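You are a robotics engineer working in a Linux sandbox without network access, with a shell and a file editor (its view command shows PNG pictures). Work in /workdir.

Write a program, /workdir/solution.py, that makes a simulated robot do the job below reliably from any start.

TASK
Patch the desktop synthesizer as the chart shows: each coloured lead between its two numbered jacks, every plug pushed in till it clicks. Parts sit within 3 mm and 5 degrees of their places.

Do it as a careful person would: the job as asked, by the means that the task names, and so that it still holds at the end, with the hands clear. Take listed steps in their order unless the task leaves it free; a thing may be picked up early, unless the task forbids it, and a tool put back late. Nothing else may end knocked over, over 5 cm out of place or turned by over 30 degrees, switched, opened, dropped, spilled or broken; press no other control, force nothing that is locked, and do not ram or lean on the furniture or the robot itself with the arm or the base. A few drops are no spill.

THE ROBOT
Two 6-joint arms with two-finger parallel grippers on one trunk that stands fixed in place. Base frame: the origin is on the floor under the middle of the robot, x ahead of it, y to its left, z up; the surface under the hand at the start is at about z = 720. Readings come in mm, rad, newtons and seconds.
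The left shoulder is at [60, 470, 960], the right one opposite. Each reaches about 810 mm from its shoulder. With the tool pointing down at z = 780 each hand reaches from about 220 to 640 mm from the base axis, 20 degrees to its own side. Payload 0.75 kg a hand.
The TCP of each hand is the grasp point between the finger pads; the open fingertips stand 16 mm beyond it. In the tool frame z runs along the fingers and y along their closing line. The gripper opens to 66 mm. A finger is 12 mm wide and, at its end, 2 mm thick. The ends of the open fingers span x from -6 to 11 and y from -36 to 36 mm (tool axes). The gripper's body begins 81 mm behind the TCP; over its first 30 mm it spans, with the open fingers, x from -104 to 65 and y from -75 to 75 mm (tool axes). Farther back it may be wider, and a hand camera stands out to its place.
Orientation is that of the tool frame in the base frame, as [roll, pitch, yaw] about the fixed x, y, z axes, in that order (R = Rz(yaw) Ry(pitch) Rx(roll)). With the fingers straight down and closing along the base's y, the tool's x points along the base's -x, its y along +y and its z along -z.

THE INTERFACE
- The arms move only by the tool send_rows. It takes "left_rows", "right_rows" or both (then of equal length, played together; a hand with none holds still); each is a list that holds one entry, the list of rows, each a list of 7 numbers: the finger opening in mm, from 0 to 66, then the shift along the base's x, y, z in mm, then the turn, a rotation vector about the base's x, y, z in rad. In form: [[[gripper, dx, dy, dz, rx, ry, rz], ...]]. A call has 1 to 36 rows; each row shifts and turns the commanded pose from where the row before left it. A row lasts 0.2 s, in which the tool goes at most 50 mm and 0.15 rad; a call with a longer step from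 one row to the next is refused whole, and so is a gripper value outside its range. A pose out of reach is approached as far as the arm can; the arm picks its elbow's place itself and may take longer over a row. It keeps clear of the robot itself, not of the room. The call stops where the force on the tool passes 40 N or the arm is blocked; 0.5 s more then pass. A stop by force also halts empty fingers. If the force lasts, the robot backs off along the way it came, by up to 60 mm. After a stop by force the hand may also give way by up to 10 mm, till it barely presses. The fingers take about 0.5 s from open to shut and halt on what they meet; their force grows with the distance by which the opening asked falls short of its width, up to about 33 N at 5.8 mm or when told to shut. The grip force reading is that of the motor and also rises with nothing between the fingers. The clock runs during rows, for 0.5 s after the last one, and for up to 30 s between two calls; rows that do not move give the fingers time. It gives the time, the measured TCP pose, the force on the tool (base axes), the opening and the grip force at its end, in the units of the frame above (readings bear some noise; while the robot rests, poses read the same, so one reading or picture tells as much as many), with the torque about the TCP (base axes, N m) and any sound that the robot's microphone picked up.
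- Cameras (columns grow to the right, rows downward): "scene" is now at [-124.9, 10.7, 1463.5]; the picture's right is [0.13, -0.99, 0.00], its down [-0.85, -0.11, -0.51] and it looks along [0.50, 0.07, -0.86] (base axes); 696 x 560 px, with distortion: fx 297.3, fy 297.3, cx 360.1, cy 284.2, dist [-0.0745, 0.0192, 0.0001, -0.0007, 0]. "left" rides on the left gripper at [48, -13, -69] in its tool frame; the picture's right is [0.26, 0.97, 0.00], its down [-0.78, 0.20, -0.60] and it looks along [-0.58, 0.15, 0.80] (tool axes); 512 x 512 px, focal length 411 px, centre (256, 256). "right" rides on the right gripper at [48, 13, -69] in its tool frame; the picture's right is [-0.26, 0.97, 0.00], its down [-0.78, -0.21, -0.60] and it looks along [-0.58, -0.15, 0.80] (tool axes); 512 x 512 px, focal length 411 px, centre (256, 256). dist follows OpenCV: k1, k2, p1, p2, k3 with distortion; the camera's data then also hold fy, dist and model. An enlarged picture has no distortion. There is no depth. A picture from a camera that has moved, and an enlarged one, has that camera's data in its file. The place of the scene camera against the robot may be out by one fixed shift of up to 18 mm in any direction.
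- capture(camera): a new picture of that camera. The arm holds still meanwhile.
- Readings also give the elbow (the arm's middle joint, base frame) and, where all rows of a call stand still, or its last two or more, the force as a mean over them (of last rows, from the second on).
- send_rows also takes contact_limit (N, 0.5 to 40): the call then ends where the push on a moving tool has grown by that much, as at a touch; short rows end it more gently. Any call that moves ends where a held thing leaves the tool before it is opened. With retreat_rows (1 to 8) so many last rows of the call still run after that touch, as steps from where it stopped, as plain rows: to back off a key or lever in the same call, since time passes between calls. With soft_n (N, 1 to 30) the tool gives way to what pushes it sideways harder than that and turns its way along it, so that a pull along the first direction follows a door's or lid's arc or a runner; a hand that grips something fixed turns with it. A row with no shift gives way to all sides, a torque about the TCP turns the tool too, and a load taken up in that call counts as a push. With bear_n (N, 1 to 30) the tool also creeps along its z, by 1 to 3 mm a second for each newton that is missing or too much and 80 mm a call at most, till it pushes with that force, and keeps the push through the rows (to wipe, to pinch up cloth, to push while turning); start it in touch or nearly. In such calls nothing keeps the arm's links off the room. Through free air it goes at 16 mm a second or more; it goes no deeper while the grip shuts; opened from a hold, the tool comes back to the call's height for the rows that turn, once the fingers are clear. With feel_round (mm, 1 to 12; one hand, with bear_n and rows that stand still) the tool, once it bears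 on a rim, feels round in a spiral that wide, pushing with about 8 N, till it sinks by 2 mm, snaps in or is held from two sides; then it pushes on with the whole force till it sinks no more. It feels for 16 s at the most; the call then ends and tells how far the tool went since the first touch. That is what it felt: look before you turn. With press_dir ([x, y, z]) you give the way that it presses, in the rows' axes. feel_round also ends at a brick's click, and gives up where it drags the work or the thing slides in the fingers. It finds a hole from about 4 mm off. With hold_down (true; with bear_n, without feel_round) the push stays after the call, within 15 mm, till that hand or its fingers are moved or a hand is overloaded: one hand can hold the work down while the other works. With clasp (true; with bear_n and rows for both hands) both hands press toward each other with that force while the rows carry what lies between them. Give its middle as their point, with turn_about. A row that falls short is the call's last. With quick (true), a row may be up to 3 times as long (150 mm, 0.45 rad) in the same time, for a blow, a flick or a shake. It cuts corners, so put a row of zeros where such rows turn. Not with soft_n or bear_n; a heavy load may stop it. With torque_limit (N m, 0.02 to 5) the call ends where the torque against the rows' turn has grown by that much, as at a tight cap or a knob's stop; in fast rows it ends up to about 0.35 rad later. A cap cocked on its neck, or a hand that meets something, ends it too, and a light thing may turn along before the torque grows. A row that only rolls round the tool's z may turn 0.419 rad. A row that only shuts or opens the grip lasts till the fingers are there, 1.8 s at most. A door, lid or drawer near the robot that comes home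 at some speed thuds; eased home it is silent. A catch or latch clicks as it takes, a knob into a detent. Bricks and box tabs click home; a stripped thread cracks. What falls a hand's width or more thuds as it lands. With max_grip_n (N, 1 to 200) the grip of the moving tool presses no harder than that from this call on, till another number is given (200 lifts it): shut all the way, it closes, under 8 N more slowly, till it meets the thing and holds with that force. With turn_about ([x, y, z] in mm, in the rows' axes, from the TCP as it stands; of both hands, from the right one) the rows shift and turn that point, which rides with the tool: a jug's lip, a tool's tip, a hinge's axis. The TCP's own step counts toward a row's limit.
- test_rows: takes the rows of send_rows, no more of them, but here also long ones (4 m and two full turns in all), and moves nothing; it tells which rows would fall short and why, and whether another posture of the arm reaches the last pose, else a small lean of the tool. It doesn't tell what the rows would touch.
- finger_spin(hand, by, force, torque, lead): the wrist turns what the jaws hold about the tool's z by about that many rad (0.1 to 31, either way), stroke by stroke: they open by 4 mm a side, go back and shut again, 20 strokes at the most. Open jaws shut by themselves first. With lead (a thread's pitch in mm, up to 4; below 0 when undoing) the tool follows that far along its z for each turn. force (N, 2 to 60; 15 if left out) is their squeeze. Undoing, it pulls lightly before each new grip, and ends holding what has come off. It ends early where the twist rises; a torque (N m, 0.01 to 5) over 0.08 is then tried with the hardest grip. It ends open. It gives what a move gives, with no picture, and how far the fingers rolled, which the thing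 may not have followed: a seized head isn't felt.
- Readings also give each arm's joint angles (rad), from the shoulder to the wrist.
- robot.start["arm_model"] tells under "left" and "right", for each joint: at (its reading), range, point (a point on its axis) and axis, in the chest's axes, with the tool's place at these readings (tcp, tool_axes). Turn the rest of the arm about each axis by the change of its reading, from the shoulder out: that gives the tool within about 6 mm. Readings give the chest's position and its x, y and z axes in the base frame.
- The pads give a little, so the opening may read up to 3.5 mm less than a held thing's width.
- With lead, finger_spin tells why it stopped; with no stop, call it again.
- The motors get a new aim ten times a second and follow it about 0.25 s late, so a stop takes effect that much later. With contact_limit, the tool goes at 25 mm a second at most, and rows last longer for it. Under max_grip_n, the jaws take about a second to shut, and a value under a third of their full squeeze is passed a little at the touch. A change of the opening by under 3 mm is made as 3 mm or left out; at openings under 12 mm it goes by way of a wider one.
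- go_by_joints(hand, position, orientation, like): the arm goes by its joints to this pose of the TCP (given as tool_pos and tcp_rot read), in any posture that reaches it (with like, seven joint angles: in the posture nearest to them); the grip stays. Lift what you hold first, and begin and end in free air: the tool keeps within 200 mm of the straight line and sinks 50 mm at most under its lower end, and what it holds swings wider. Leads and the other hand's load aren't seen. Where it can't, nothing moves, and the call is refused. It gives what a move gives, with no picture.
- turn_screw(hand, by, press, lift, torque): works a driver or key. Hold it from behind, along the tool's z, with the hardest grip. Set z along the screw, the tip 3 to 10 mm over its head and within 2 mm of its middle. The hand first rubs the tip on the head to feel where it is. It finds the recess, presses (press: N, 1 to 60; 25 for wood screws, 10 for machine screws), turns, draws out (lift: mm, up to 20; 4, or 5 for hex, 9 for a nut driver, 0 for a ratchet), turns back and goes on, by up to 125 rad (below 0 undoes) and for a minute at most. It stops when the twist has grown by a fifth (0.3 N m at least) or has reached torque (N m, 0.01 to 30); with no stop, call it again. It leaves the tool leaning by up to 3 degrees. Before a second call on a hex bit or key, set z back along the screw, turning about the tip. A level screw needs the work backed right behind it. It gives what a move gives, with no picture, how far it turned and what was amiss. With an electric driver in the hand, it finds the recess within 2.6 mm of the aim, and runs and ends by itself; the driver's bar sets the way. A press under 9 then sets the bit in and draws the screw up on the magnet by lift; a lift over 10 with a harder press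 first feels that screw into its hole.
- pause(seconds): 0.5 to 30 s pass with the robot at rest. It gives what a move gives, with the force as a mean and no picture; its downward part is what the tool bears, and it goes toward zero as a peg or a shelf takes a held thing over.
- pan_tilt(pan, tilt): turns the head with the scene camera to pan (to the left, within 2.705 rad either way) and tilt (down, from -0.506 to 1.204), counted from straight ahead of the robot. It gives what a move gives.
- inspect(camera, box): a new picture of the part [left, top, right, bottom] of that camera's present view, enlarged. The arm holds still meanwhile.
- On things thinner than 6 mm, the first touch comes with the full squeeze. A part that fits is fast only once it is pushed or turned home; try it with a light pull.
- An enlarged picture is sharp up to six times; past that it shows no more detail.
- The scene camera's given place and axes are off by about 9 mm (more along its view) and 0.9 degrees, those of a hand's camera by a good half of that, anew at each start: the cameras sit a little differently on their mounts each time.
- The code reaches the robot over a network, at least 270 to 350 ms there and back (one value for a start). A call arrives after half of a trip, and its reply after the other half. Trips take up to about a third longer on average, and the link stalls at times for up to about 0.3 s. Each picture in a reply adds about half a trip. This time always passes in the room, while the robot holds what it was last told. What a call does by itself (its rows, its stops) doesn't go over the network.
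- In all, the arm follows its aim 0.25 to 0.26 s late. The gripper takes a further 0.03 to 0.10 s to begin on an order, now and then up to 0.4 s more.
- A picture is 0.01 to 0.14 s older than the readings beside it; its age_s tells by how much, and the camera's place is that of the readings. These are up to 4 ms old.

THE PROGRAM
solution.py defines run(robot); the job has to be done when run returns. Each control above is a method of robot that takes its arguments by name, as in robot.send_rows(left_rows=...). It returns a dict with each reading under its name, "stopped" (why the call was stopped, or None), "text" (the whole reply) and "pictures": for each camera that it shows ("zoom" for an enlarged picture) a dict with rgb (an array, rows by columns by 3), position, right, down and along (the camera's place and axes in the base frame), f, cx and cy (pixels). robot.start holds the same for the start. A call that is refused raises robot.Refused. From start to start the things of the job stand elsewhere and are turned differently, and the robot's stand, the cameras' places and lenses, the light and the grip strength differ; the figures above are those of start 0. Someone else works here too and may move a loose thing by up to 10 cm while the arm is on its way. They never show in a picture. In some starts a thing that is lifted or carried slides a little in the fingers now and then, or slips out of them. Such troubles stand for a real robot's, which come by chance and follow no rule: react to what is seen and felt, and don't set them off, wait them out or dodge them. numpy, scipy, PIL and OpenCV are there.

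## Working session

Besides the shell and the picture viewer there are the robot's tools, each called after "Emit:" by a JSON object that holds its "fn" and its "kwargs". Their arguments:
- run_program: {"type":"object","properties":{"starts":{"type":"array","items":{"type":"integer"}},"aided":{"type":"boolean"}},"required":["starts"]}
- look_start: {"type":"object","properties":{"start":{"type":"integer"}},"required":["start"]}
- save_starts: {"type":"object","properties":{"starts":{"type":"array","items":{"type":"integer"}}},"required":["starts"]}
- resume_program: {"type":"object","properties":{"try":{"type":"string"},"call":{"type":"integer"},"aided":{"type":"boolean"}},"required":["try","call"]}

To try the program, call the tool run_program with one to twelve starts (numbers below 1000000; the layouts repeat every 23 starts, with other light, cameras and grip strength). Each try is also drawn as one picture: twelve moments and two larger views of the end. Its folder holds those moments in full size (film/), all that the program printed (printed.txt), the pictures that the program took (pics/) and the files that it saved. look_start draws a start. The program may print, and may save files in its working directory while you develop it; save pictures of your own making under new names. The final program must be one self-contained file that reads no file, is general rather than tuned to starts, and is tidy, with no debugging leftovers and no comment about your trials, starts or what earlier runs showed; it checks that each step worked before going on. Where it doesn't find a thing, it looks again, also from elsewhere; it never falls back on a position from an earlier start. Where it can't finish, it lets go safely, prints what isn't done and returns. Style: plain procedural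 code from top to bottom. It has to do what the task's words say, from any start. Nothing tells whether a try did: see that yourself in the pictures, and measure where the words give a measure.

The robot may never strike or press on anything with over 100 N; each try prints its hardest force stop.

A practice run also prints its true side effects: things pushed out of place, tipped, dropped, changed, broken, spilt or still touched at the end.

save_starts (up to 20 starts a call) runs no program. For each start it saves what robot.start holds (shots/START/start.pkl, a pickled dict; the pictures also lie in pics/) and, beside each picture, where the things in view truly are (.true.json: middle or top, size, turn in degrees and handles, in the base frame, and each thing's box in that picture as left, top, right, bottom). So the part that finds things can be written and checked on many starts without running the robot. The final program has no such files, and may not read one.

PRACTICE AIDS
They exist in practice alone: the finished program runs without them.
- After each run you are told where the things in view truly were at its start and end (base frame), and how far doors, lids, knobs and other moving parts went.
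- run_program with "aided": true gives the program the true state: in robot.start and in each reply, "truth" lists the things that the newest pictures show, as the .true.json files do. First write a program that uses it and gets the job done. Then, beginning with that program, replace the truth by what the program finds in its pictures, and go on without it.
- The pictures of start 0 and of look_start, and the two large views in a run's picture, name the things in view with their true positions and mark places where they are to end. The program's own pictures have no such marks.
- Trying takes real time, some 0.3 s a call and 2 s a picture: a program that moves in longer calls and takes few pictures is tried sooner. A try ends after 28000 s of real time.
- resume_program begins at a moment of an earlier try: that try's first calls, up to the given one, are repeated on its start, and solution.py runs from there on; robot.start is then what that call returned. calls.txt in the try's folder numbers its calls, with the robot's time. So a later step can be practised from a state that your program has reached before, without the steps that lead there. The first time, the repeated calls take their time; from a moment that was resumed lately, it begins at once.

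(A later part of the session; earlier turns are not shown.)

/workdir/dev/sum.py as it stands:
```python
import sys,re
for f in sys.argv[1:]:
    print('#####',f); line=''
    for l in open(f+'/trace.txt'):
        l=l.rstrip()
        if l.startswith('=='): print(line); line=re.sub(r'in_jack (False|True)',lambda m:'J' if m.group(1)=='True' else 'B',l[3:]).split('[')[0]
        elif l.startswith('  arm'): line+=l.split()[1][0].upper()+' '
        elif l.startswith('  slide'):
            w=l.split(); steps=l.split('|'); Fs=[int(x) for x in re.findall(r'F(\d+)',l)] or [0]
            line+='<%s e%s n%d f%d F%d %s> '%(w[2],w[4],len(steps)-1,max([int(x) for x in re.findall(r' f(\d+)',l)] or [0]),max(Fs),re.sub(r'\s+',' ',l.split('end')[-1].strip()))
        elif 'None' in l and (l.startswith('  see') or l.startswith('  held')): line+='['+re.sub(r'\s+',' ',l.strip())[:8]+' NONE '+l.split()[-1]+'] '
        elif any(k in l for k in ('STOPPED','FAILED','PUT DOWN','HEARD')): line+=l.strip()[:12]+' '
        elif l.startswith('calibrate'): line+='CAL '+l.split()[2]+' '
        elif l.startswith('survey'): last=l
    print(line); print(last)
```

Emit:
{"fn": "run_program", "kwargs": {"starts": [231,233,239,243,237,230], "aided": true}}

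```text
start 231: the program ran to its end; ended at 1231 s after 628 calls; force stops 0; side effects: none; picture: runs/034_start231/film.png
truly, at the start (base frame, mm): yellow synth plug middle [454.0, 422.0, 754.0], turned -90.0 degrees; yellow synth plug middle [454.0, 358.0, 754.0], turned -90.0 degrees; red synth plug middle [454.0, 182.0, 754.0], turned -90.0 degrees; red synth plug middle [454.0, 118.0, 754.0], turned -90.0 degrees; blue synth plug middle [454.0, 302.0, 754.0], turned -90.0 degrees; blue synth plug middle [454.0, 238.0, 754.0], turned -90.0 degrees; green synth plug middle [454.0, -58.0, 754.0], turned -90.0 degrees; green synth plug middle [454.0, -122.0, 754.0], turned -90.0 degrees; orange synth plug middle [454.0, 62.0, 754.0], turned -90.0 degrees; orange synth plug middle [454.0, -2.0, 754.0], turned -90.0 degrees; purple synth plug middle [454.0, -298.0, 754.0], turned -90.0 degrees; purple synth plug middle [454.0, -362.0, 754.0], turned -90.0 degrees; white synth plug middle [454.0, -178.0, 754.0], turned -90.0 degrees; white synth plug middle [454.0, -242.0, 754.0], turned -90.0 degrees; green synth lead middle [370.0, -90.0, 751.0]; white synth lead middle [370.0, -210.0, 751.0]
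truly, at the end (base frame, mm): yellow synth plug middle [519.0, 241.0, 778.0], turned -90.0 degrees; yellow synth plug middle [518.0, 213.0, 778.0], turned -95.0 degrees; red synth plug middle [518.0, 185.0, 778.0], turned -91.0 degrees; red synth plug middle [518.0, 101.0, 778.0], turned -91.0 degrees; blue synth plug middle [517.0, 129.0, 778.0], turned -91.0 degrees; blue synth plug middle [516.0, 17.0, 778.0], turned -93.0 degrees; green synth plug middle [517.0, 73.0, 778.0], turned -90.0 degrees; green synth plug middle [514.0, -67.0, 778.0], turned -90.0 degrees; orange synth plug middle [515.0, -11.0, 778.0], turned -91.0 degrees; orange synth plug middle [515.0, -95.0, 778.0], turned -91.0 degrees; purple synth plug middle [516.0, -39.0, 778.0], turned -51.0 degrees; purple synth plug middle [514.0, -151.0, 778.0], turned -91.0 degrees; white synth plug middle [514.0, -123.0, 778.0], turned -91.0 degrees; white synth plug middle [513.0, -179.0, 778.0], turned -91.0 degrees; yellow synth lead middle [441.0, 218.0, 771.0]; polishing cloth middle [384.0, -672.0, 740.0], its own corners [[412.0, -688.0, 724.0], [467.0, -733.0, 722.0], [382.0, -626.0, 721.0], [295.0, -581.0, 721.0]], 22% lying open
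All leads are patched and every plug has clicked home.

start 233: the program ran to its end; ended at 1244 s after 621 calls; force stops 0; side effects: none; picture: runs/034_start233/film.png
truly, at the start (base frame, mm): yellow synth plug middle [404.0, 272.0, 754.0], turned -90.0 degrees; yellow synth plug middle [404.0, 208.0, 754.0], turned -90.0 degrees; red synth plug middle [404.0, 32.0, 754.0], turned -90.0 degrees; red synth plug middle [404.0, -32.0, 754.0], turned -90.0 degrees; blue synth plug middle [404.0, 152.0, 754.0], turned -90.0 degrees; blue synth plug middle [404.0, 88.0, 754.0], turned -90.0 degrees; green synth plug middle [404.0, -208.0, 754.0], turned -90.0 degrees; green synth plug middle [404.0, -272.0, 754.0], turned -90.0 degrees; orange synth plug middle [404.0, -88.0, 754.0], turned -90.0 degrees; orange synth plug middle [404.0, -152.0, 754.0], turned -90.0 degrees; purple synth plug middle [404.0, -448.0, 754.0], turned -90.0 degrees; purple synth plug middle [404.0, -512.0, 754.0], turned -90.0 degrees; white synth plug middle [404.0, -328.0, 754.0], turned -90.0 degrees; white synth plug middle [404.0, -392.0, 754.0], turned -90.0 degrees; red synth lead middle [319.0, 0.0, 751.0]; blue synth lead middle [319.0, 120.0, 751.0]
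truly, at the end (base frame, mm): yellow synth plug middle [464.0, 90.0, 778.0], turned -90.0 degrees; yellow synth plug middle [464.0, 62.0, 778.0], turned -92.0 degrees; red synth plug middle [463.0, 34.0, 778.0], turned -90.0 degrees; red synth plug middle [463.0, -50.0, 778.0], turned -90.0 degrees; blue synth plug middle [463.0, -22.0, 778.0], turned -90.0 degrees; blue synth plug middle [464.0, -134.0, 778.0], turned 90.0 degrees; green synth plug middle [464.0, -78.0, 778.0], turned -89.0 degrees; green synth plug middle [463.0, -218.0, 778.0], turned -90.0 degrees; orange synth plug middle [464.0, -162.0, 778.0], turned -90.0 degrees; orange synth plug middle [464.0, -246.0, 778.0], turned -90.0 degrees; purple synth plug middle [464.0, -190.0, 778.0], turned 89.0 degrees; purple synth plug middle [463.0, -302.0, 778.0], turned -90.0 degrees; white synth plug middle [463.0, -274.0, 778.0], turned -90.0 degrees; white synth plug middle [464.0, -330.0, 778.0], turned -90.0 degrees; white synth lead middle [381.0, -302.0, 766.0]; purple synth lead middle [401.0, -243.0, 774.0]
All leads are patched and every plug has clicked home.

start 239: the program ran to its end; ended at 1661 s after 849 calls; force stops 5, the hardest at 40 N; side effects: none; picture: runs/034_start239/film.png
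truly, at the start (base frame, mm): yellow synth plug middle [454.0, 322.0, 754.0], turned -90.0 degrees; yellow synth plug middle [454.0, 258.0, 754.0], turned -90.0 degrees; red synth plug middle [454.0, 82.0, 754.0], turned -90.0 degrees; red synth plug middle [454.0, 18.0, 754.0], turned -90.0 degrees; blue synth plug middle [454.0, 202.0, 754.0], turned -90.0 degrees; blue synth plug middle [454.0, 138.0, 754.0], turned -90.0 degrees; green synth plug middle [454.0, -158.0, 754.0], turned -90.0 degrees; green synth plug middle [454.0, -222.0, 754.0], turned -90.0 degrees; orange synth plug middle [454.0, -38.0, 754.0], turned -90.0 degrees; orange synth plug middle [454.0, -102.0, 754.0], turned -90.0 degrees; purple synth plug middle [454.0, -398.0, 754.0], turned -90.0 degrees; purple synth plug middle [454.0, -462.0, 754.0], turned -90.0 degrees; white synth plug middle [454.0, -278.0, 754.0], turned -90.0 degrees; white synth plug middle [454.0, -342.0, 754.0], turned -90.0 degrees; blue synth lead middle [369.0, 170.0, 751.0]; red synth lead middle [369.0, 50.0, 751.0]
truly, at the end (base frame, mm): yellow synth plug middle [517.0, 140.0, 778.0], turned -89.0 degrees; yellow synth plug middle [515.0, 112.0, 778.0], turned -92.0 degrees; red synth plug middle [517.0, 84.0, 778.0], turned -90.0 degrees; red synth plug middle [515.0, 0.0, 778.0], turned -90.0 degrees; blue synth plug middle [516.0, 28.0, 778.0], turned -90.0 degrees; blue synth plug middle [513.0, -84.0, 778.0], turned -90.0 degrees; green synth plug middle [516.0, -28.0, 778.0], turned -89.0 degrees; green synth plug middle [515.0, -168.0, 778.0], turned -90.0 degrees; orange synth plug middle [515.0, -112.0, 778.0], turned -90.0 degrees; orange synth plug middle [517.0, -196.0, 778.0], turned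 -90.0 degrees; purple synth plug middle [515.0, -140.0, 779.0], turned 44.0 degrees; purple synth plug middle [515.0, -252.0, 778.0], turned -90.0 degrees; white synth plug middle [515.0, -224.0, 778.0], turned -90.0 degrees; white synth plug middle [515.0, -280.0, 778.0], turned -90.0 degrees; white synth lead middle [432.0, -251.0, 766.0]; teal band t-shirt middle [399.0, 631.0, 751.0], its own corners (two of the hem, then the upper outer ends) [[401.0, 563.0, 722.0], [396.0, 622.0, 721.0], [497.0, 664.0, 721.0], [325.0, 577.0, 721.0]], the middle of its top edge [409.0, 732.0, 722.0], 21% lying open
Not done: the blue plug is not home in jack 9.

start 243: the program ran to its end; ended at 2106 s after 1081 calls; force stops 2, the hardest at 40 N; side effects: none; picture: runs/034_start243/film.png
truly, at the start (base frame, mm): yellow synth plug middle [454.0, 222.0, 754.0], turned -90.0 degrees; yellow synth plug middle [454.0, 158.0, 754.0], turned -90.0 degrees; red synth plug middle [454.0, -18.0, 754.0], turned -90.0 degrees; red synth plug middle [454.0, -82.0, 754.0], turned -90.0 degrees; blue synth plug middle [454.0, 102.0, 754.0], turned -90.0 degrees; blue synth plug middle [454.0, 38.0, 754.0], turned -90.0 degrees; green synth plug middle [454.0, -258.0, 754.0], turned -90.0 degrees; green synth plug middle [454.0, -322.0, 754.0], turned -90.0 degrees; orange synth plug middle [454.0, -138.0, 754.0], turned -90.0 degrees; orange synth plug middle [454.0, -202.0, 754.0], turned -90.0 degrees; purple synth plug middle [454.0, -498.0, 754.0], turned -90.0 degrees; purple synth plug middle [454.0, -562.0, 754.0], turned -90.0 degrees; white synth plug middle [454.0, -378.0, 754.0], turned -90.0 degrees; white synth plug middle [454.0, -442.0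, 754.0], turned -90.0 degrees; green synth lead middle [370.0, -290.0, 751.0]; white synth lead middle [370.0, -410.0, 751.0]
truly, at the end (base frame, mm): yellow synth plug middle [516.0, 31.0, 778.0], turned -85.0 degrees; yellow synth plug middle [518.0, 3.0, 778.0], turned -86.0 degrees; red synth plug middle [521.0, -25.0, 778.0], turned -85.0 degrees; red synth plug middle [529.0, -108.0, 778.0], turned -85.0 degrees; blue synth plug middle [459.0, -28.0, 773.0], turned -174.0 degrees; blue synth plug middle [526.0, -80.0, 778.0], turned -84.0 degrees; green synth plug middle [532.0, -136.0, 778.0], turned -84.0 degrees; green synth plug middle [545.0, -275.0, 778.0], turned -85.0 degrees; orange synth plug middle [540.0, -220.0, 778.0], turned -85.0 degrees; orange synth plug middle [547.0, -303.0, 778.0], turned -85.0 degrees; purple synth plug middle [542.0, -247.0, 778.0], turned 91.0 degrees; purple synth plug middle [552.0, -359.0, 778.0], turned -85.0 degrees; white synth plug middle [554.0, -387.0, 778.0], turned -85.0 degrees; white synth plug middle [550.0, -331.0, 778.0], turned -85.0 degrees; teal band t-shirt middle [399.0, 531.0, 751.0], its own corners (two of the hem, then the upper outer ends) [[401.0, 463.0, 722.0], [396.0, 522.0, 721.0], [497.0, 564.0, 721.0], [325.0, 477.0, 721.0]], the middle of its top edge [409.0, 632.0, 722.0], 21% lying open; purple synth lead middle [484.0, -303.0, 774.0]
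Not done: the blue plug is not home in jack 9.
Not done: the orange plug is not home in jack 13.
Not done: the white plug is not home in jack 14.

start 237: the program ran to its end; ended at 1171 s after 623 calls; force stops 0; side effects: none; picture: runs/034_start237/film.png
truly, at the start (base frame, mm): yellow synth plug middle [354.0, 222.0, 754.0], turned -90.0 degrees; yellow synth plug middle [354.0, 158.0, 754.0], turned -90.0 degrees; red synth plug middle [354.0, -18.0, 754.0], turned -90.0 degrees; red synth plug middle [354.0, -82.0, 754.0], turned -90.0 degrees; blue synth plug middle [354.0, 102.0, 754.0], turned -90.0 degrees; blue synth plug middle [354.0, 38.0, 754.0], turned -90.0 degrees; green synth plug middle [354.0, -258.0, 754.0], turned -90.0 degrees; green synth plug middle [354.0, -322.0, 754.0], turned -90.0 degrees; orange synth plug middle [354.0, -138.0, 754.0], turned -90.0 degrees; orange synth plug middle [354.0, -202.0, 754.0], turned -90.0 degrees; purple synth plug middle [354.0, -498.0, 754.0], turned -90.0 degrees; purple synth plug middle [354.0, -562.0, 754.0], turned -90.0 degrees; white synth plug middle [354.0, -378.0, 754.0], turned -90.0 degrees; white synth plug middle [354.0, -442.0, 754.0], turned -90.0 degrees; blue synth lead middle [269.0, 70.0, 751.0]; red synth lead middle [269.0, -50.0, 751.0]
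truly, at the end (base frame, mm): yellow synth plug middle [414.0, 40.0, 778.0], turned -89.0 degrees; yellow synth plug middle [414.0, 12.0, 778.0], turned -91.0 degrees; red synth plug middle [414.0, -16.0, 778.0], turned -90.0 degrees; red synth plug middle [414.0, -100.0, 778.0], turned -90.0 degrees; blue synth plug middle [414.0, -72.0, 778.0], turned -90.0 degrees; blue synth plug middle [413.0, -184.0, 778.0], turned 90.0 degrees; green synth plug middle [413.0, -129.0, 778.0], turned -89.0 degrees; green synth plug middle [413.0, -268.0, 778.0], turned -90.0 degrees; orange synth plug middle [415.0, -212.0, 778.0], turned -90.0 degrees; orange synth plug middle [414.0, -296.0, 778.0], turned -90.0 degrees; purple synth plug middle [414.0, -240.0, 778.0], turned 82.0 degrees; purple synth plug middle [415.0, -352.0, 778.0], turned -90.0 degrees; white synth plug middle [414.0, -324.0, 778.0], turned -90.0 degrees; white synth plug middle [414.0, -380.0, 778.0], turned -90.0 degrees; white synth lead middle [331.0, -352.0, 766.0]; purple synth lead middle [353.0, -293.0, 774.0]
All leads are patched and every plug has clicked home.

start 230: the program ran to its end; ended at 3616 s after 1862 calls; force stops 23, the hardest at 40 N; side effects: none; picture: runs/034_start230/film.png
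truly, at the start (base frame, mm): yellow synth plug middle [354.0, 422.0, 754.0], turned -90.0 degrees; yellow synth plug middle [354.0, 358.0, 754.0], turned -90.0 degrees; red synth plug middle [354.0, 182.0, 754.0], turned -90.0 degrees; red synth plug middle [354.0, 118.0, 754.0], turned -90.0 degrees; blue synth plug middle [354.0, 302.0, 754.0], turned -90.0 degrees; blue synth plug middle [354.0, 238.0, 754.0], turned -90.0 degrees; green synth plug middle [354.0, -58.0, 754.0], turned -90.0 degrees; green synth plug middle [354.0, -122.0, 754.0], turned -90.0 degrees; orange synth plug middle [354.0, 62.0, 754.0], turned -90.0 degrees; orange synth plug middle [354.0, -2.0, 754.0], turned -90.0 degrees; purple synth plug middle [354.0, -298.0, 754.0], turned -90.0 degrees; purple synth plug middle [354.0, -362.0, 754.0], turned -90.0 degrees; white synth plug middle [354.0, -178.0, 754.0], turned -90.0 degrees; white synth plug middle [354.0, -242.0, 754.0], turned -90.0 degrees; green synth lead middle [270.0, -90.0, 751.0]; desktop synthesizer middle [475.0, 30.0, 781.0], turned -90.0 degrees
truly, at the end (base frame, mm): yellow synth plug middle [472.0, 248.0, 778.0], turned -96.0 degrees; yellow synth plug middle [468.0, 220.0, 778.0], turned 94.0 degrees; red synth plug middle [465.0, 192.0, 778.0], turned -97.0 degrees; red synth plug middle [455.0, 109.0, 778.0], turned -97.0 degrees; blue synth plug middle [459.0, 137.0, 778.0], turned -97.0 degrees; blue synth plug middle [446.0, 26.0, 778.0], turned 83.0 degrees; green synth plug middle [452.0, 81.0, 778.0], turned -96.0 degrees; green synth plug middle [434.0, -58.0, 778.0], turned -97.0 degrees; orange synth plug middle [442.0, -2.0, 778.0], turned -97.0 degrees; orange synth plug middle [433.0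, -86.0, 778.0], turned -97.0 degrees; purple synth plug middle [438.0, -30.0, 778.0], turned 83.0 degrees; purple synth plug middle [425.0, -141.0, 778.0], turned -97.0 degrees; white synth plug middle [429.0, -113.0, 778.0], turned -97.0 degrees; white synth plug middle [422.0, -169.0, 778.0], turned -97.0 degrees; yellow synth lead middle [392.0, 235.0, 772.0]; red synth lead middle [378.0, 162.0, 767.0]
Not done: the yellow plug is not home in jack 1.
Not done: the yellow plug is not home in jack 2.
Not done: the red plug is not home in jack 3.
Not done: the blue plug is not home in jack 5.
Not done: the red plug is not home in jack 6.
Not done: the green plug is not home in jack 7.
Not done: the blue plug is not home in jack 9.
Not done: the orange plug is not home in jack 10.
```

```bash
cd /workdir && python3 dev/sum.py runs/034_start239 runs/034_start243 runs/034_start230 | cut -c1-200
```

```text
##### runs/034_start239
CAL True CAL True 
orange 13 B R <home e1.64 n17 f16 F19 [13.9 0.3 0.7]> 
orange 10 B R <home e1.37 n10 f9 F22 [13.6 0.3 1.9]> 
red 3 B L <home e1.13 n17 f20 F21 [14.7 -0.1 0.4]> 
red 6 B R <home e1.14 n19 f19 F25 [13.9 0.8 1.3]> 
green 7 B R <home e1.09 n13 f15 F22 [13. 1.2 1. ]> 
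green 12 B R <home e1.55 n11 f8 F18 [13.2 1.1 1.5]> 
blue 5 B L <home e1.18 n19 f19 F24 [14.8 -0.9 0.8]> 
blue 9 B L PUT DOWN [-8 
blue 9 B R STOPPED stop <stuck e1.23 n18 f18 F21 [12.2 1. -0.3]> 
blue 9 J R <stuck e1.41 n14 f27 F23 [13.6 1.5 0.8]> 
blue 9 J CAL True R STOPPED stop <stuck e1.16 n13 f23 F34 [10.5 0. 1.4]> 
blue 9 J R STOPPED stop <stuck e1.15 n9 f15 F26 [10.6 0.5 -0.5]> 
blue 9 J R <stuck e1.23 n13 f26 F26 [11. 0.3 1.2]> 
blue 9 J R STOPPED stop <stuck e1.24 n10 f18 F19 [10.7 0.3 0.4]> 
blue 9 J R <stuck e1.30 n13 f26 F21 [11.6 -0.4 1.7]> 
blue 9 J R STOPPED stop <stuck e1.29 n12 f19 F24 [12.9 0.9 0.4]> 
white 14 B R <home e1.72 n15 f14 F17 [14. 0.4 0.5]> 
white 16 B R <home e1.86 n15 f11 F11 [13.8 0.2 -0. ]> 
yellow 1 B L <home e1.37 n15 f17 F19 [14.4 0.1 1. ]> 
yellow 2 B L <home e1.28 n15 f13 F20 [13.3 -0.3 0.2]> 
purple 15 B R <home e1.69 n12 f9 F14 [14.2 0.4 0.3]> 
purple 11 B R <home e1.44 n17 f16 F18 [13.9 0.3 0.1]> 
survey True [515.7 -81.8 774. ] -0.39 t4788 call 849 #153
##### runs/034_start243
CAL True CAL True 
orange 13 B R <home e1.84 n14 f13 F14 [13.2 -0.2 0.2]> 
orange 10 B R <home e1.63 n12 f2 F14 [15.2 -0.3 -0.2]> 
white 16 B R <home e1.95 n13 f9 F11 [13. -0.6 0.9]> 
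white 14 B R <home e1.89 n14 f12 F16 [14.4 0.7 0.7]> 
red 3 B R <home e1.11 n15 f13 F21 [13.8 -0.2 0.3]> 
red 6 B R <home e1.24 n12 f9 F19 [14.4 -0. 0.7]> 
green 7 B R <home e1.35 n14 f10 F16 [14.6 0.2 0. ]> 
green 12 B R <home e1.78 n17 f15 F15 [15.5 0. 0.5]> 
blue 5 B L PUT DOWN [-7 
blue 5 B R <home e1.12 n10 f9 F28 [12.8 0.3 1.2]> 
blue 9 B R [see 13 N NONE #79] 
blue 9 B R [see 13 N NONE #81] 
blue 9 B CAL True R [see 13 N NONE #88] 
blue 9 B R [see 13 N NONE #90] 
blue 9 B R [see 13 N NONE #92] 
blue 9 B R [see 13 N NONE #94] 
blue 9 B R [see 13 N NONE #96] 
blue 9 B R [see 13 N NONE #98] 
blue 9 B R [see 13 N NONE #100] 
yellow 1 B L <home e1.14 n13 f14 F21 [12.7 0.3 0.5]> 
yellow 2 B L <home e1.13 n15 f14 F22 [12.4 0.3 0.4]> 
purple 15 B R <home e1.92 n15 f16 F15 [14.2 -0.2 0.5]> 
white 14 J R <stuck e1.97 n11 f21 F16 [18.6 -0.6 1.8]> 
orange 13 J R [held w12 NONE #130] 
orange 13 J CAL True R <stuck e1.78 n12 f22 F22 [20.3 -1.5 2.8]> 
orange 13 J R STOPPED stop <stuck e1.75 n10 f18 F19 [14.2 0.6 0. ]> 
orange 13 J R STOPPED stop <stuck e1.84 n7 f12 F22 [14.1 0.2 0.1]> 
orange 13 J R <stuck e1.83 n12 f22 F18 [16.4 -0.7 1.6]> 
orange 13 J R <stuck e1.79 n11 f21 F16 [17.5 -0.7 1.9]> 
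orange 13 J R <stuck e1.77 n9 f16 F15 [16.5 0.1 -0.3]> 
orange 13 J R <stuck e1.65 n11 f23 F19 [16.3 0.4 -0.3]> 
white 14 J CAL True R <stuck e1.74 n10 f17 F19 [16.4 -0.5 0.9]> 
white 14 J R <stuck e1.74 n11 f18 F23 [16.5 0.3 0.1]> 
white 14 J R <stuck e1.82 n11 f18 F18 [15.4 0.4 0.4]> 
white 14 J R <stuck e1.82 n11 f17 F21 [17.7 -0.5 1.3]> 
white 14 J R <stuck e1.76 n9 f15 F16 [15.6 -0.1 0.9]> 
white 14 J R <stuck e1.74 n9 f16 F22 [16.6 0. -0.5]> 
white 14 J R <stuck e1.68 n11 f18 F23 [17.9 -0.5 1.7]> 
purple 11 B R <home e1.60 n17 f16 F23 [14.7 0. 0.5]> 
survey True [ 538.8 -175.4  779. ] 4.43 t5983 call 1081 #218
##### runs/034_start230
CAL True CAL True 
orange 13 B R <home e1.63 n18 f20 F20 [13.7 0.6 0.6]> 
orange 10 B L <home e1.05 n16 f19 F22 [13.6 -0.2 0.5]> 
green 7 B L <home e1.52 n14 f14 F17 [13.4 0.5 0.6]> 
green 12 B R <home e1.50 n12 f9 F17 [12.5 1.1 0.3]> 
red 3 B L <home e1.94 n15 f12 F16 [14.4 -0. 0.1]> 
red 6 B L STOPPED stop <stuck e1.62 n19 f23 F22 [13.1 -0.1 0.4]> 
red 6 J L <home e1.79 n6 f10 F15 [12.7 -0.7 0.5]> 
blue 5 B L <home e1.74 n14 f13 F14 [15.2 0.1 0.3]> 
blue 9 B L <home e1.23 n14 f13 F20 [13.2 0.5 0. ]> 
white 14 B R <home e1.71 n14 f13 F13 [13.6 0.4 0.2]> 
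white 16 B R <home e1.93 n16 f14 F13 [14.9 1. 0.2]> 
purple 15 B R <home e1.74 n13 f12 F14 [13.2 0.5 0.8]> 
purple 11 B R <home e1.35 n14 f9 F16 [14.1 0.6 -0. ]> 
yellow 1 B L <home e2.20 n17 f18 F14 [15.5 0.7 1.4]> MOVE FAILED  
yellow 2 B L [held w1. NONE #110] MOVE FAILED  
yellow 1 J L <stuck e2.06 n10 f15 F14 [22.9 2. 1. ]> MOVE FAILED  
yellow 2 B L <home e2.00 n14 f12 F13 [14.1 0.3 0.1]> MOVE FAILED  
yellow 1 J MOVE FAILED  CAL False L <stuck e2.09 n11 f18 F12 [19.9 1.4 2.9]> MOVE FAILED  
yellow 2 J MOVE FAILED  CAL False L <stuck e2.03 n13 f22 F23 [21.5 2.5 3.2]> MOVE FAILED  
red 3 J L <stuck e2.02 n12 f21 F21 [16.6 0.8 1.1]> MOVE FAILED  
red 3 J MOVE FAILED  CAL False L <stuck e1.86 n14 f22 F21 [21. 2. 1.8]> MOVE FAILED  
red 3 J L STOPPED stop <stuck e1.83 n10 f18 F21 [15.1 0.2 -0.3]> MOVE FAILED  
red 3 J L <stuck e1.93 n11 f21 F17 [15.8 0.3 0.8]> MOVE FAILED  
red 3 B L [see 5 No NONE #164] MOVE FAILED  
blue 5 B L [see 13 N NONE #166] MOVE FAILED  
red 3 J L STOPPED stop <stuck e1.86 n15 f25 F23 [16.5 0.5 0.9]> MOVE FAILED  
red 3 B L [see 5 No NONE #174] MOVE FAILED  
red 6 B STOPPED stop MOVE FAILED  MOVE FAILED  CAL False L [held w0. NONE #180] MOVE FAILED  
red 6 J L STOPPED stop <stuck e1.59 n14 f24 F20 [15. -0.3 0.4]> MOVE FAILED  
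red 6 J L STOPPED stop <stuck e1.63 n11 f19 F21 [14.3 -0.3 0.7]> MOVE FAILED  
green 7 J L STOPPED stop <stuck e1.65 n12 f22 F24 [14.1 -0.5 1.2]> MOVE FAILED  
red 3 J L <stuck e1.71 n10 f19 F19 [15.7 0.2 1.5]> MOVE FAILED  
green 7 J MOVE FAILED  CAL False L STOPPED stop <stuck e1.44 n12 f21 F21 [14. -1. 1.6]> MOVE FAILED  
red 6 J L STOPPED stop <stuck e1.65 n12 f21 F21 [15.3 -0.7 0.5]> MOVE FAILED  
green 7 J L STOPPED stop <stuck e1.44 n11 f21 F21 [15.3 -0.4 0.3]> MOVE FAILED  
red 6 J L <stuck e1.42 n11 f21 F29 [15.7 -0. 0.8]> MOVE FAILED  
green 7 J L STOPPED stop <stuck e1.53 n11 f21 F29 [15.3 -0.4 0.7]> MOVE FAILED  
blue 9 J R [see 13 N NONE #230] 
red 6 B 
blue 9 J L STOPPED stop <stuck e1.44 n14 f25 F25 [14.7 0.1 0.2]> MOVE FAILED  
red 6 B L GLIDE FAILED MOVE FAILED  
green 7 J L STOPPED stop <stuck e1.51 n13 f24 F24 [15.5 -0. 0.7]> MOVE FAILED  
blue 5 J MOVE FAILED  CAL False L <stuck e1.64 n1 f0 F6 [16.5 -0.5 0.4]> MOVE FAILED  
green 7 J L <stuck e1.26 n11 f20 F21 [16. 0.1 2.2]> MOVE FAILED  
green 7 J L STOPPED stop <stuck e1.26 n11 f20 F19 [14.9 0.2 -0.1]> MOVE FAILED  
green 7 J L <stuck e1.64 n12 f22 F20 [14.9 -0.1 1.5]> MOVE FAILED  
blue 9 J R [see 13 N NONE #269] 
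blue 5 B L [see 13 N NONE #271] MOVE FAILED  
blue 5 J L STOPPED stop <stuck e1.70 n13 f24 F21 [15.4 -0.1 0.7]> MOVE FAILED  
blue 9 J MOVE FAILED  CAL False L STOPPED stop <stuck e1.17 n10 f18 F18 [15.7 0.6 2.2]> MOVE FAILED  
blue 5 J L <stuck e1.70 n12 f23 F20 [15.4 0.3 0.6]> MOVE FAILED  
blue 9 J CAL False R [see 13 N NONE #296] 
blue 5 J L <stuck e1.53 n12 f21 F30 [16.1 -0.4 1.6]> MOVE FAILED  
blue 9 J L STOPPED stop <stuck e1.19 n10 f19 F23 [14.1 -0.1 0.1]> MOVE FAILED  
blue 5 J L STOPPED stop <stuck e1.49 n10 f18 F26 [15.4 -0.3 0.1]> MOVE FAILED  
blue 9 J R [see 13 N NONE #313] 
blue 9 J L STOPPED stop <stuck e1.25 n10 f19 F17 [15. -0. 0.6]> MOVE FAILED  
orange 10 J R [see 13 N NONE #320] 
orange 10 J L STOPPED stop <stuck e1.30 n12 f23 F27 [14.7 -0.2 0.9]> MOVE FAILED  
orange 10 B MOVE FAILED  CAL False L MOVE FAILED  MOVE FAILED  
orange 10 J R [see 13 N NONE #331] 
orange 10 J CAL False R [see 13 N NONE #338] 
orange 10 J L STOPPED stop <stuck e1.02 n7 f12 F25 [ 9.5 -0.9 0.4]> MOVE FAILED  
orange 10 B 
orange 10 B L MOVE FAILED  MOVE FAILED  
blue 5 J L STOPPED stop <stuck e1.80 n14 f24 F27 [13.1 0.5 -0.3]> MOVE FAILED  
yellow 1 J L STOPPED stop <stuck e1.98 n8 f14 F24 [11.3 0.5 0.2]> MOVE FAILED  
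yellow 2 J L STOPPED stop <stuck e1.86 n9 f17 F22 [12.2 0.1 -0.9]> MOVE FAILED  
yellow 2 J L <stuck e1.81 n9 f15 F24 [15.7 0.8 0.6]> MOVE FAILED  
yellow 1 B L MOVE FAILED  MOVE FAILED  
yellow 1 B L MOVE FAILED  MOVE FAILED  
yellow 1 B L MOVE FAILED  MOVE FAILED  
yellow 1 B L MOVE FAILED  MOVE FAILED  
yellow 1 B L MOVE FAILED  MOVE FAILED  
survey True [459.8  40.3 773.1] -6.19 t8699 call 1862 #371
```

```bash
cd /workdir && python3 dev/sum.py runs/034_start231 runs/034_start233 runs/034_start237 | cut -c1-200; head -40 runs/034_start230/trace.txt | cut -c1-400
```

```text
##### runs/034_start231
CAL True CAL True 
orange 13 B R <home e1.25 n12 f10 F21 [13.3 -0.3 -0.3]> 
orange 10 B R <home e1.12 n14 f13 F24 [13.4 -0.5 1.1]> 
green 7 B L <home e1.16 n13 f11 F21 [13.7 0.8 0.2]> 
green 12 B R <home e1.13 n13 f9 F22 [14.8 0.1 0.2]> 
red 3 B L <home e1.56 n15 f17 F16 [13.2 0.1 0.9]> 
red 6 B L <home e1.22 n16 f15 F26 [15.1 0.8 0.4]> 
blue 5 B L <home e1.36 n16 f16 F17 [13.6 0.5 0.5]> 
blue 9 B L <home e1.09 n12 f11 F24 [13.9 0.4 0.7]> 
white 14 B R <home e1.38 n14 f14 F17 [13. -0. 1.1]> 
white 16 B R <home e1.58 n14 f12 F15 [13. 0.1 0.5]> 
yellow 1 B L <stuck e1.72 n17 f19 F20 [17. 1.1 1.8]> 
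yellow 1 J L <home e1.83 n9 f12 F19 [13.2 -0.4 1.6]> 
yellow 2 B L <home e1.62 n14 f11 F18 [13.3 0. 0.4]> 
purple 15 B R <home e1.46 n14 f11 F15 [14.1 0.3 0.4]> 
purple 11 B R <home e1.10 n15 f13 F25 [14.5 0.2 0.1]> 
survey True [545.9  26.3 781.3] -0.18 t3087 call 628 #114
##### runs/034_start233
CAL True CAL True 
orange 13 B R <home e1.96 n15 f14 F12 [14.9 -0.1 0.4]> 
orange 10 B R <home e1.71 n13 f12 F15 [14.1 -0.2 1.2]> 
green 7 B R <home e1.39 n15 f12 F16 [15. -0.4 0.7]> 
green 12 B R <home e1.90 n15 f12 F13 [13.6 0.4 0.3]> 
red 3 B L <home e1.13 n15 f10 F22 [13.8 -0.3 0.4]> 
red 6 B R <home e1.26 n18 f21 F22 [13.3 -0.1 0.6]> 
blue 5 B L <home e1.18 n15 f14 F24 [15.1 -0.8 -0.1]> 
blue 9 B R <home e1.62 n17 f16 F16 [14.2 -0. 0.5]> 
white 14 B R <home e2.02 n16 f17 F17 [14.7 0.3 0.5]> 
white 16 B R <home e2.13 n14 f12 F10 [15.8 0.2 0.6]> 
yellow 1 B L <home e1.40 n20 f16 F26 [17.7 -0.7 0.3]> 
yellow 2 B L <home e1.27 n13 f11 F17 [14.5 -0.5 0.3]> 
purple 15 B R <home e1.96 n15 f15 F17 [14.1 0.3 0.1]> 
purple 11 B R <home e1.80 n17 f15 F20 [14.6 0. 0.3]> 
survey True [ 481.6 -124.7  764.1] -0.60 t3065 call 621 #109
##### runs/034_start237
CAL True CAL True 
orange 13 B R <home e2.20 n15 f14 F11 [13.7 0. 0.3]> 
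orange 10 B R <home e1.98 n16 f18 F17 [15.6 -0.4 1.1]> 
green 7 B R <home e1.71 n13 f7 F14 [13.1 -0.1 0.3]> 
green 12 B R <home e2.14 n16 f16 F17 [13.9 0.2 0.6]> 
red 3 B R <home e1.20 n18 f19 F24 [16.9 0.2 0.4]> 
red 6 B R <home e1.61 n13 f9 F20 [14.5 0.1 0.2]> 
blue 5 B R <home e1.49 n13 f9 F15 [14.1 0.1 0.3]> 
blue 9 B R <home e1.89 n13 f12 F15 [12.7 -0.2 0.8]> 
white 14 B R <home e2.16 n13 f12 F14 [13.2 0.3 0.3]> 
white 16 B R <home e2.35 n19 f15 F16 [16.7 0.3 0.1]> 
yellow 1 B L <home e1.33 n15 f17 F21 [14.5 -0. 0.6]> 
yellow 2 B L <home e1.19 n15 f16 F20 [14.1 -0.5 0.8]> 
purple 15 B R <home e2.20 n13 f8 F12 [14.7 0.3 0. ]> 
purple 11 B R <home e2.07 n12 f7 F12 [13.8 0.1 0.6]> 
survey True [ 432.  -176.9  785.9] -0.39 t3018 call 623 #109
job ({'place': array([424.1,  31.9, 773.1]), 'yaw': np.float64(0.007713408910759057), 'levelling': array([ 0.,  0.,  0.,  0., -0.,  0.])}, {0: 'yellow', 1: 'yellow', 2: 'red', 4: 'blue', 5: 'red', 6: 'green', 8: 'blue', 9: 'orange', 10: 'purple', 11: 'green', 12: 'orange', 13: 'white', 14: 'purple', 15: 'white'})
  mount [ 50.5 -17.8 -65.8] 0.84
  view 6 d5.6 #1
  view 7 d1.3 #2
  view 9 d1.2 #3
  view 7 d1.4 #4
  view 7 d0.3 #5
calibrate left True [0.38, 0.25, 0.42, 0.27, 0.13] [-2.1  0.9 -4. ]
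  mount [ 51.9  21.1 -77.8] 0.87
  view 8 d5.6 #6
  view 7 d1.1 #7
  view 6 d1.6 #8
  view 6 d1.8 #9
  view 8 d1.3 #10
calibrate right True [0.41, 0.22, 0.34, 0.31, 0.08] [ 6.1 -0.6 -2.7]
survey True [424.1  31.9 773.1] 0.44 t73 call 41 #11
 lead white empty [14, 16] ['[ -69.5 -208.6  -24. ] y0 p0 0.85', '[ -70.  -272.6  -24. ] y0 p0 0.84'] {}
 lead green empty [7, 12] ['[-70.  -88.1 -24. ] y0 p0 1.00', '[ -70.  -151.9  -24. ] y0 p0 0.99'] {}
 lead purple empty [11, 15] ['[ -70.5 -392.1  -24. ] y0 p0 0.98', '[ -70.4 -328.1  -24. ] y0 p0 0.97'] {}
 lead blue empty [5, 9] ['[-70.4 208.1 -24. ] y-2 p0 1.00', '[-70.  272.1 -24. ] y0 p0 1.00'] {}
 lead orange empty [10, 13] ['[-69.8  32.1 -24. ] y0 p0 1.00', '[-69.7 -31.9 -24. ] y0 p0 0.99'] {}
 lead yellow empty [1, 2] ['[-70.  328.1 -24. ] y-2 p0 1.00', '[-70.1 392.2 -24. ] y1 p0 1.00'] {}
 lead red empty [3, 6] ['[-70.2  88.2 -24. ] y-2 p0 1.00', '[-69.9 152.1 -24. ] y0 p0 1.00'] {}
 lead orange empty [10, 13] ['[-69.8  32.1 -24. ] y0 p0 1.00', '[-69.7 -31.9 -24. ] y0 p0 0.99'] {}
== orange 13 in_jack False [-69.7 -31.9 -24. ] y0 p0
  arm right (1, 0)
  see 13 [-71.5 -31.5 -22.5] y-1 p-2 n6 d0.9 s1.00 f0.69 #12
  see 5 [-71.2 -31.6 -23. ] y0 p-1 n4 d0.5 s1.00 f0.75 f0.85 #13
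  held w10.6 [ 1.1  0.  12.3] -> (array([ 1.1, -0. , 12.5]), 21) s0.66 f0.81 f0.63 #14
  held w10.6 [ 1.1 -0.  12.5] -> (array([ 1.6,  0.2, 11.5]), 22) s0.80 f0.66 f0.53 f0.74 f0.62 #15
  look n11 d1.0 #16
  slide 1 home elbow 1.63 [-1.5  0.4  0.3] w10.6 | 0.0 1.2 0.4 f0 F13 | 1.4 0.4 0.2 f0 F8 | 1.9 0.5 0.1 f2 F12 | 2.5 0.5 0.3 f4 F15 | 3.7 0.5 0.1 f6 F17 | 6.3 0.3 0.4 f7 F9 | 7.1 0.6 0.2 f7 F8 | 7.5 0.7 0.1 f9 F9 | 8.0 0.8 0.2 f11 F11 | 8.4 0.6 0.2 f12 F12 | 9.1 0.5 0.1 f14 F15 | 9.5 0.6 0.0 f15 F13 | 9.8 0.6 0.0 f17 F16 | 11.0 1.1 -0.3 f19 F18 | 11.8 0.9 -0.1 f18 F17 | 12.2 1.0 -0.1 f19 F17 | 14.
survey True [424.1  31.9 773.1] 0.44 t283 call 86 #18
 lead orange empty [10] ['[-63.3  26.6 -24. ] y54 p0 1.00'] {}
== orange 10 in_jack False [-63.3  26.6 -24. ] y54 p0
  arm left (1, 0)
  see 13 [-64.4  26.3 -24.1] y54 p-1 n11 d1.1 s1.00 f0.70 #19
  see 5 [-64.2  26.  -23.6] y54 p-1 n4 d0.6 s1.00 f0.81 f0.80 #20
  held w10.6 [ 0.4  0.  12.6] -> (array([ 0.8, -0. , 13.1]), 21) s0.65 f0.72 f0.61 #21
  held w10.6 [ 0.8 -0.  13.1] -> (array([ 0.8,  0.1, 13.3]), 21) s0.45 f0.77 f0.24 #22
```

```bash
cd /workdir && grep -n -A60 "== blue 9" runs/034_start239/trace.txt | head -75 | cut -c1-520
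```

```text
95:== blue 9 in_jack False [-65.  192.4 -24. ] y53 p0
96-  arm left (1, 0)
97-  see 13 [-63.8 192.5 -26.2] y52 p0 n0 d0.0 s1.00 f0.61 f0.65 f0.40 f0.31 f0.32 #61
98-  see 5 [-63.7 191.8 -25.6] y53 p0 n0 d0.0 s1.00 f0.75 f0.85 #62
99-  held w10.7 [ 1.6 -0.  13.1] -> (array([ 1.8,  0.3, 12.8]), 20) s0.98 f0.67 f0.64 f0.62 f0.77 #63
100-  PUT DOWN [-81.2  99.9 -24. ] y0 p0
101-survey True [511.4 -81.9 774. ] -0.42 t1493 call 349 #64
102- lead blue empty [9] ['[-74.7 111.9 -24. ] y33 p0 0.85'] {}
103:== blue 9 in_jack False [-74.7 111.9 -24. ] y33 p0
104-  arm right (1, 0)
105-  see 13 [-76.8 111.1 -23.1] y33 p0 n7 d0.5 s0.85 f0.63 f0.65 f0.46 f0.45 f0.39 #65
106-  see 5 [-76.6 111.2 -22.9] y34 p-2 n3 d0.2 s1.00 f0.78 f0.75 #66
107-  held w10.8 [ 2.4 -0.  14. ] -> (array([ 1.5, -0.1, 14.1]), 21) s0.85 f0.74 f0.23 #67
108-  held w10.8 [ 1.5 -0.1 14.1] -> (array([ 1.5, -0.1, 14.1]), 21) s0.93 f0.66 f0.40 f0.39 f0.34 f0.70 f0.29 #68
109-  look n5 d0.4 #69
110-  STOPPED stopped in row 6 (right hand): the force on the tool passed its limit at 40 N (the readings are from
111-  slide 1 stuck elbow 1.23 [-1.   0.6  1.7] w10.8 | 0.7 1.0 0.9 f0 F11 | 2.1 1.0 0.2 f0 F17 | 3.4 1.1 -0.1 f1 F21 | 4.3 0.9 0.1 f2 F7 | 7.0 0.8 -0.3 f4 F4 | 7.4 0.9 0.1 f3 F6 | 7.9 0.8 0.2 f5 F8 | 8.3 0.8 0.3 f7 F7 | 8.9 0.6 0.8 f9 F18 | 10.0 0.9 0.3 f10 F10 | 10.2 1.0 0.3 f9 F7 | 10.6 1.0 -0.4 f12 F13 | 11.7 1.0 -0.6 f14 F17 | 12.5 1.1 -0.8 f14 F12 | 12.5 1.0 -0.7 f14 F13 | 12.8 0.9 -0.6 f16 F15 | 12.3 1.0 -0.3 f18 F5 | 12.2 1.0 -0.3 f18 F4 end [12.2  1.  -0.3]
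112-survey True [511.4 -81.9 774. ] -0.42 t1918 call 393 #71
113- lead blue empty [] [] {9: '[-13.3 -14.    0. ] y-6 p0'}
114:== blue 9 in_jack True [-13.3 -14.    0. ] y-6 p0
115-  arm right (1, 0)
116-  see 13 [-16.2 -13.2   1. ] y-1 p0 n5 d0.9 s0.92 f0.56 f0.39 f0.45 f0.23 f0.44 #72
117-  see 5 [-14.7 -13.4   0.9] y-1 p0 n1 d0.0 s0.73 f0.54 f0.62 f0.62 f0.62 f0.46 f0.59 f0.47 f0.57 f0.28 f0.47 #73
118-  held w10.7 [-0.4  0.  11.5] -> (array([-0.1, -0. , 11.9]), 24) s0.73 f0.47 f0.27 f0.44 f0.23 f0.39 f0.45 f0.18 f0.24 f0.37 f0.37 #74
119-  slide 1 stuck elbow 1.41 [11.9  0.9  1.6] w10.7 | 11.7 1.1 1.8 f0 F5 | 11.8 1.0 1.6 f3 F6 | 12.1 1.3 1.2 f5 F7 | 12.1 1.4 0.7 f7 F7 | 12.3 1.2 0.7 f10 F14 | 12.4 1.3 0.6 f12 F13 | 12.5 1.1 0.7 f14 F16 | 12.9 1.2 0.5 f16 F12 | 13.0 1.3 0.3 f18 F23 | 13.2 1.3 0.1 f20 F23 | 13.8 1.2 -0.1 f22 F16 | 14.2 1.4 -0.0 f23 F22 | 14.5 1.5 0.1 f25 F15 | 13.6 1.5 0.8 f27 F3 end [13.6  1.5  0.8]
120-survey True [512.8 -81.9 774. ] -0.43 t2121 call 423 #76
121- lead blue empty [] [] {9: '[-14.7 -13.9   0. ] y0 p0'}
122:== blue 9 in_jack True [-14.7 -13.9   0. ] y0 p0
123-  mount [ 43.3  15.8 -67.2] 0.88
124-  view 4 d15.8 #77
125-  view 7 d6.3 #78
126-  view 6 d1.6 #79
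127-  view 7 d2.5 #80
128-  view 4 d1.5 #81
129-calibrate right True [0.69, 0.31, 0.75, 0.75, 0.06] [-12.9  -5.9  -2.2]
130-  arm right (1, 1)
131-  see 13 [-16.8 -13.7   3.5] y0 p4 n4 d1.6 s0.91 f0.55 f0.54 f0.33 f0.37 f0.32 #82
132-  see 5 [-17.7 -13.6   1.9] y0 p2 n1 d0.0 s0.90 f0.62 f0.54 f0.62 f0.61 f0.53 f0.38 f0.46 f0.65 f0.37 f0.43 #83
133-  held w10.8 [-0.4  0.  11.4] -> (array([-0.5,  0. , 12.6]), 17) s0.90 f0.44 f0.38 f0.53 f0.32 f0.31 f0.33 f0.15 f0.17 f0.35 f0.34 #84
134-  STOPPED stopped in row 5 (right hand): the force on the tool passed its limit at 40 N (the readings are from
135-  slide 1 stuck elbow 1.16 [9.8 0.  2. ] w10.8 | 9.6 -0.3 1.9 f0 F2 | 9.9 -0.3 1.8 f3 F8 | 9.8 0.1 0.7 f5 F12 | 10.1 0.0 0.8 f8 F8 | 10.1 -0.1 0.6 f10 F8 | 10.5 -0.3 0.9 f12 F12 | 10.5 -0.5 0.9 f14 F25 | 10.9 -0.3 0.7 f16 F17 | 11.0 -0.3 0.7 f17 F19 | 11.0 -0.4 0.8 f19 F34 | 11.3 -0.3 0.8 f21 F18 | 10.5 0.0 1.4 f23 F4 | 10.5 0.0 1.4 f23 F3 end [10.5  0.   1.4]
136-survey True [512.8 -81.9 774. ] -0.43 t2413 call 467 #86
137- lead blue empty [] [] {9: '[-14.6 -13.3   0. ] y0 p0'}
138:== blue 9 in_jack True [-14.6 -13.3   0. ] y0 p0
139-  arm right (1, 1)
140-  see 13 [-17.3 -13.5   2. ] y-1 p-4 n4 d0.5 s0.84 f0.56 f0.59 f0.41 f0.23 f0.34 #87
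141-  see 5 [-17.2 -13.6   1.5] y-1 p-4 n1 d0.0 s0.83 f0.61 f0.70 #88
142-  held w10.7 [-2.3 -0.  10.6] -> (array([-2.3,  0.1, 11.9]), 23) s0.83 f0.52 f0.67 f0.59 f0.58 f0.33 f0.39 f0.21 f0.23 f0.37 f0.49 #89
143-  STOPPED stopped in row 5 (right hand): the force on the tool passed its limit at 40 N (the readings are from
144-  slide 1 stuck elbow 1.15 [10.2  0.3 -1.1] w10.7 | 10.0 0.2 -1.2 f0 F3 | 10.1 0.2 -1.2 f3 F8 | 10.2 0.2 -1.1 f5 F13 | 10.4 0.3 -1.4 f8 F7 | 10.8 0.4 -1.5 f10 F12 | 10.5 0.1 -0.9 f12 F26 | 11.2 0.6 -1.2 f14 F12 | 10.6 0.6 -0.6 f15 F4 | 10.6 0.5 -0.5 f15 F4 end [10.6  0.5 -0.5]
145-survey True [512.8 -81.9 774. ] -0.43 t2606 call 492 #91
146- lead blue empty [] [] {9: '[-14.7 -13.4   0. ] y-1 p0'}
147:== blue 9 in_jack True [-14.7 -13.4   0. ] y-1 p0
148-  arm right (1, 2)
149-  see 13 [-17.3 -13.3   1.2] y-1 p-3 n4 d0.5 s0.88 f0.43 f0.60 f0.49 f0.50 f0.27 #92
150-  see 5 [-18.6 -13.2   1.9] y-2 p-5 n1 d0.0 s0.92 f0.64 f0.65 f0.74 f0.65 #93
151-  held w10.7 [-0.1 -0.  10.4] -> (array([-0.6,  0.1, 12.6]), 28) s0.89 f0.64 f0.24 f0.49 f0.21 f0.35 f0.26 f0.29 f0.19 f0.32 f0.25 #94
152-  slide 1 stuck elbow 1.23 [ 9.9 -0.  -0.8] w10.7 | 9.8 0.1 -0.7 f0 F7 | 9.8 0.0 -0.7 f3 F4 | 10.0 -0.0 -0.8 f6 F5 | 10.2 0.1 -0.9 f8 F8 | 10.1 -0.0 -0.7 f10 F12 | 10.2 -0.2 -0.8 f12 F18 | 10.4 -0.0 -0.8 f14 F19 | 10.8 0.2 -1.0 f16 F16 | 10.7 0.0 -0.8 f18 F20 | 10.9 -0.2 -0.7 f20 F20 | 11.0 -0.3 0.4 f22 F26 | 11.3 -0.0 0.4 f24 F20 | 11.0 0.3 1.2 f26 F3 end [11.   0.3  1.2]
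153-survey True [512.8 -81.9 774. ] -0.43 t2849 call 521 #96
154- lead blue empty [] [] {9: '[-13.4 -13.5   0. ] y-2 p0'}
155:== blue 9 in_jack True [-13.4 -13.5   0. ] y-2 p0
156-  arm right (1, 2)
157-  see 13 [-18.2 -12.9   5.1] y-1 p-2 n4 d0.3 s0.86 f0.57 f0.56 f0.34 f0.50 f0.34 #97
158-  see 5 [-17.  -13.4   2.2] y-1 p1 n1 d0.0 s0.88 f0.60 f0.66 f0.65 f0.67 f0.61 f0.42 f0.34 f0.60 f0.35 f0.48 #98
159-  held w10.8 [-0.7  0.  10.1] -> (array([ 0. ,  0.2, 10.6]), 26) s0.89 f0.59 f0.39 f0.63 f0.29 f0.42 f0.26 f0.22 f0.21 f0.36 f0.33 #99
160-  STOPPED stopped in row 5 (right hand): the force on the tool passed its limit at 40 N (the readings are from
161-  slide 1 stuck elbow 1.24 [10.   0.4  1.4] w10.8 | 10.0 0.5 1.3 f0 F7 | 10.0 0.3 1.3 f2 F3 | 10.2 0.2 1.1 f5 F4 | 10.4 0.3 0.7 f8 F9 | 10.6 0.6 0.7 f10 F19 | 10.7 0.5 0.7 f12 F15 | 10.9 0.5 0.6 f14 F14 | 11.2 0.3 0.3 f16 F15 | 10.7 0.3 0.7 f18 F2 | 10.7 0.3 0.4 f18 F2 end [10.7  0.3  0.4]
162-survey True [512.8 -81.9 774. ] -0.43 t3000 call 547 #101
163- lead blue empty [] [] {9: '[-13.3 -13.5   0. ] y-2 p0'}
164:== blue 9 in_jack True [-13.3 -13.5   0. ] y-2 p0
165-  arm right (1, 3)
166-  see 13 [-15.  -13.6   1.8] y-2 p3 n6 d0.7 s0.86 f0.47 f0.28 f0.31 f0.23 f0.29 #102
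167-  see 5 [-15.9 -13.8   1.2] y-1 p3 n0 d0.0 s0.94 f0.64 f0.61 f0.26 f0.63 f0.41 f0.44 f0.25 f0.44 f0.38 f0.43 #103
168-  held w10.8 [-0.6 -0.  12.5] -> (array([ 0.3,  0. , 12.5]), 16) s0.90 f0.40 f0.30 f0.42 f0.31 f0.34 f0.29 f0.23 f0.27 f0.36 f0.27 #104
169-  slide 1 stuck elbow 1.30 [10.7  0.2  2.7] w10.8 | 10.5 -0.2 2.6 f0 F6 | 10.4 -0.1 2.2 f3 F7 | 10.5 -0.2 2.1 f6 F13 | 11.2 -0.2 1.5 f8 F5 | 11.3 -0.0 1.3 f9 F11 | 11.4 -0.0 1.3 f12 F19 | 11.7 0.2 1.0 f14 F19 | 11.7 0.1 0.9 f16 F11 | 11.9 -0.0 0.9 f18 F19 | 11.9 -0.1 0.9 f20 F21 | 12.1 0.0 1.0 f22 F17 | 12.3 -0.1 0.8 f24 F15 | 11.6 -0.4 1.7 f26 F11 end [11.6 -0.4  1.7]
```

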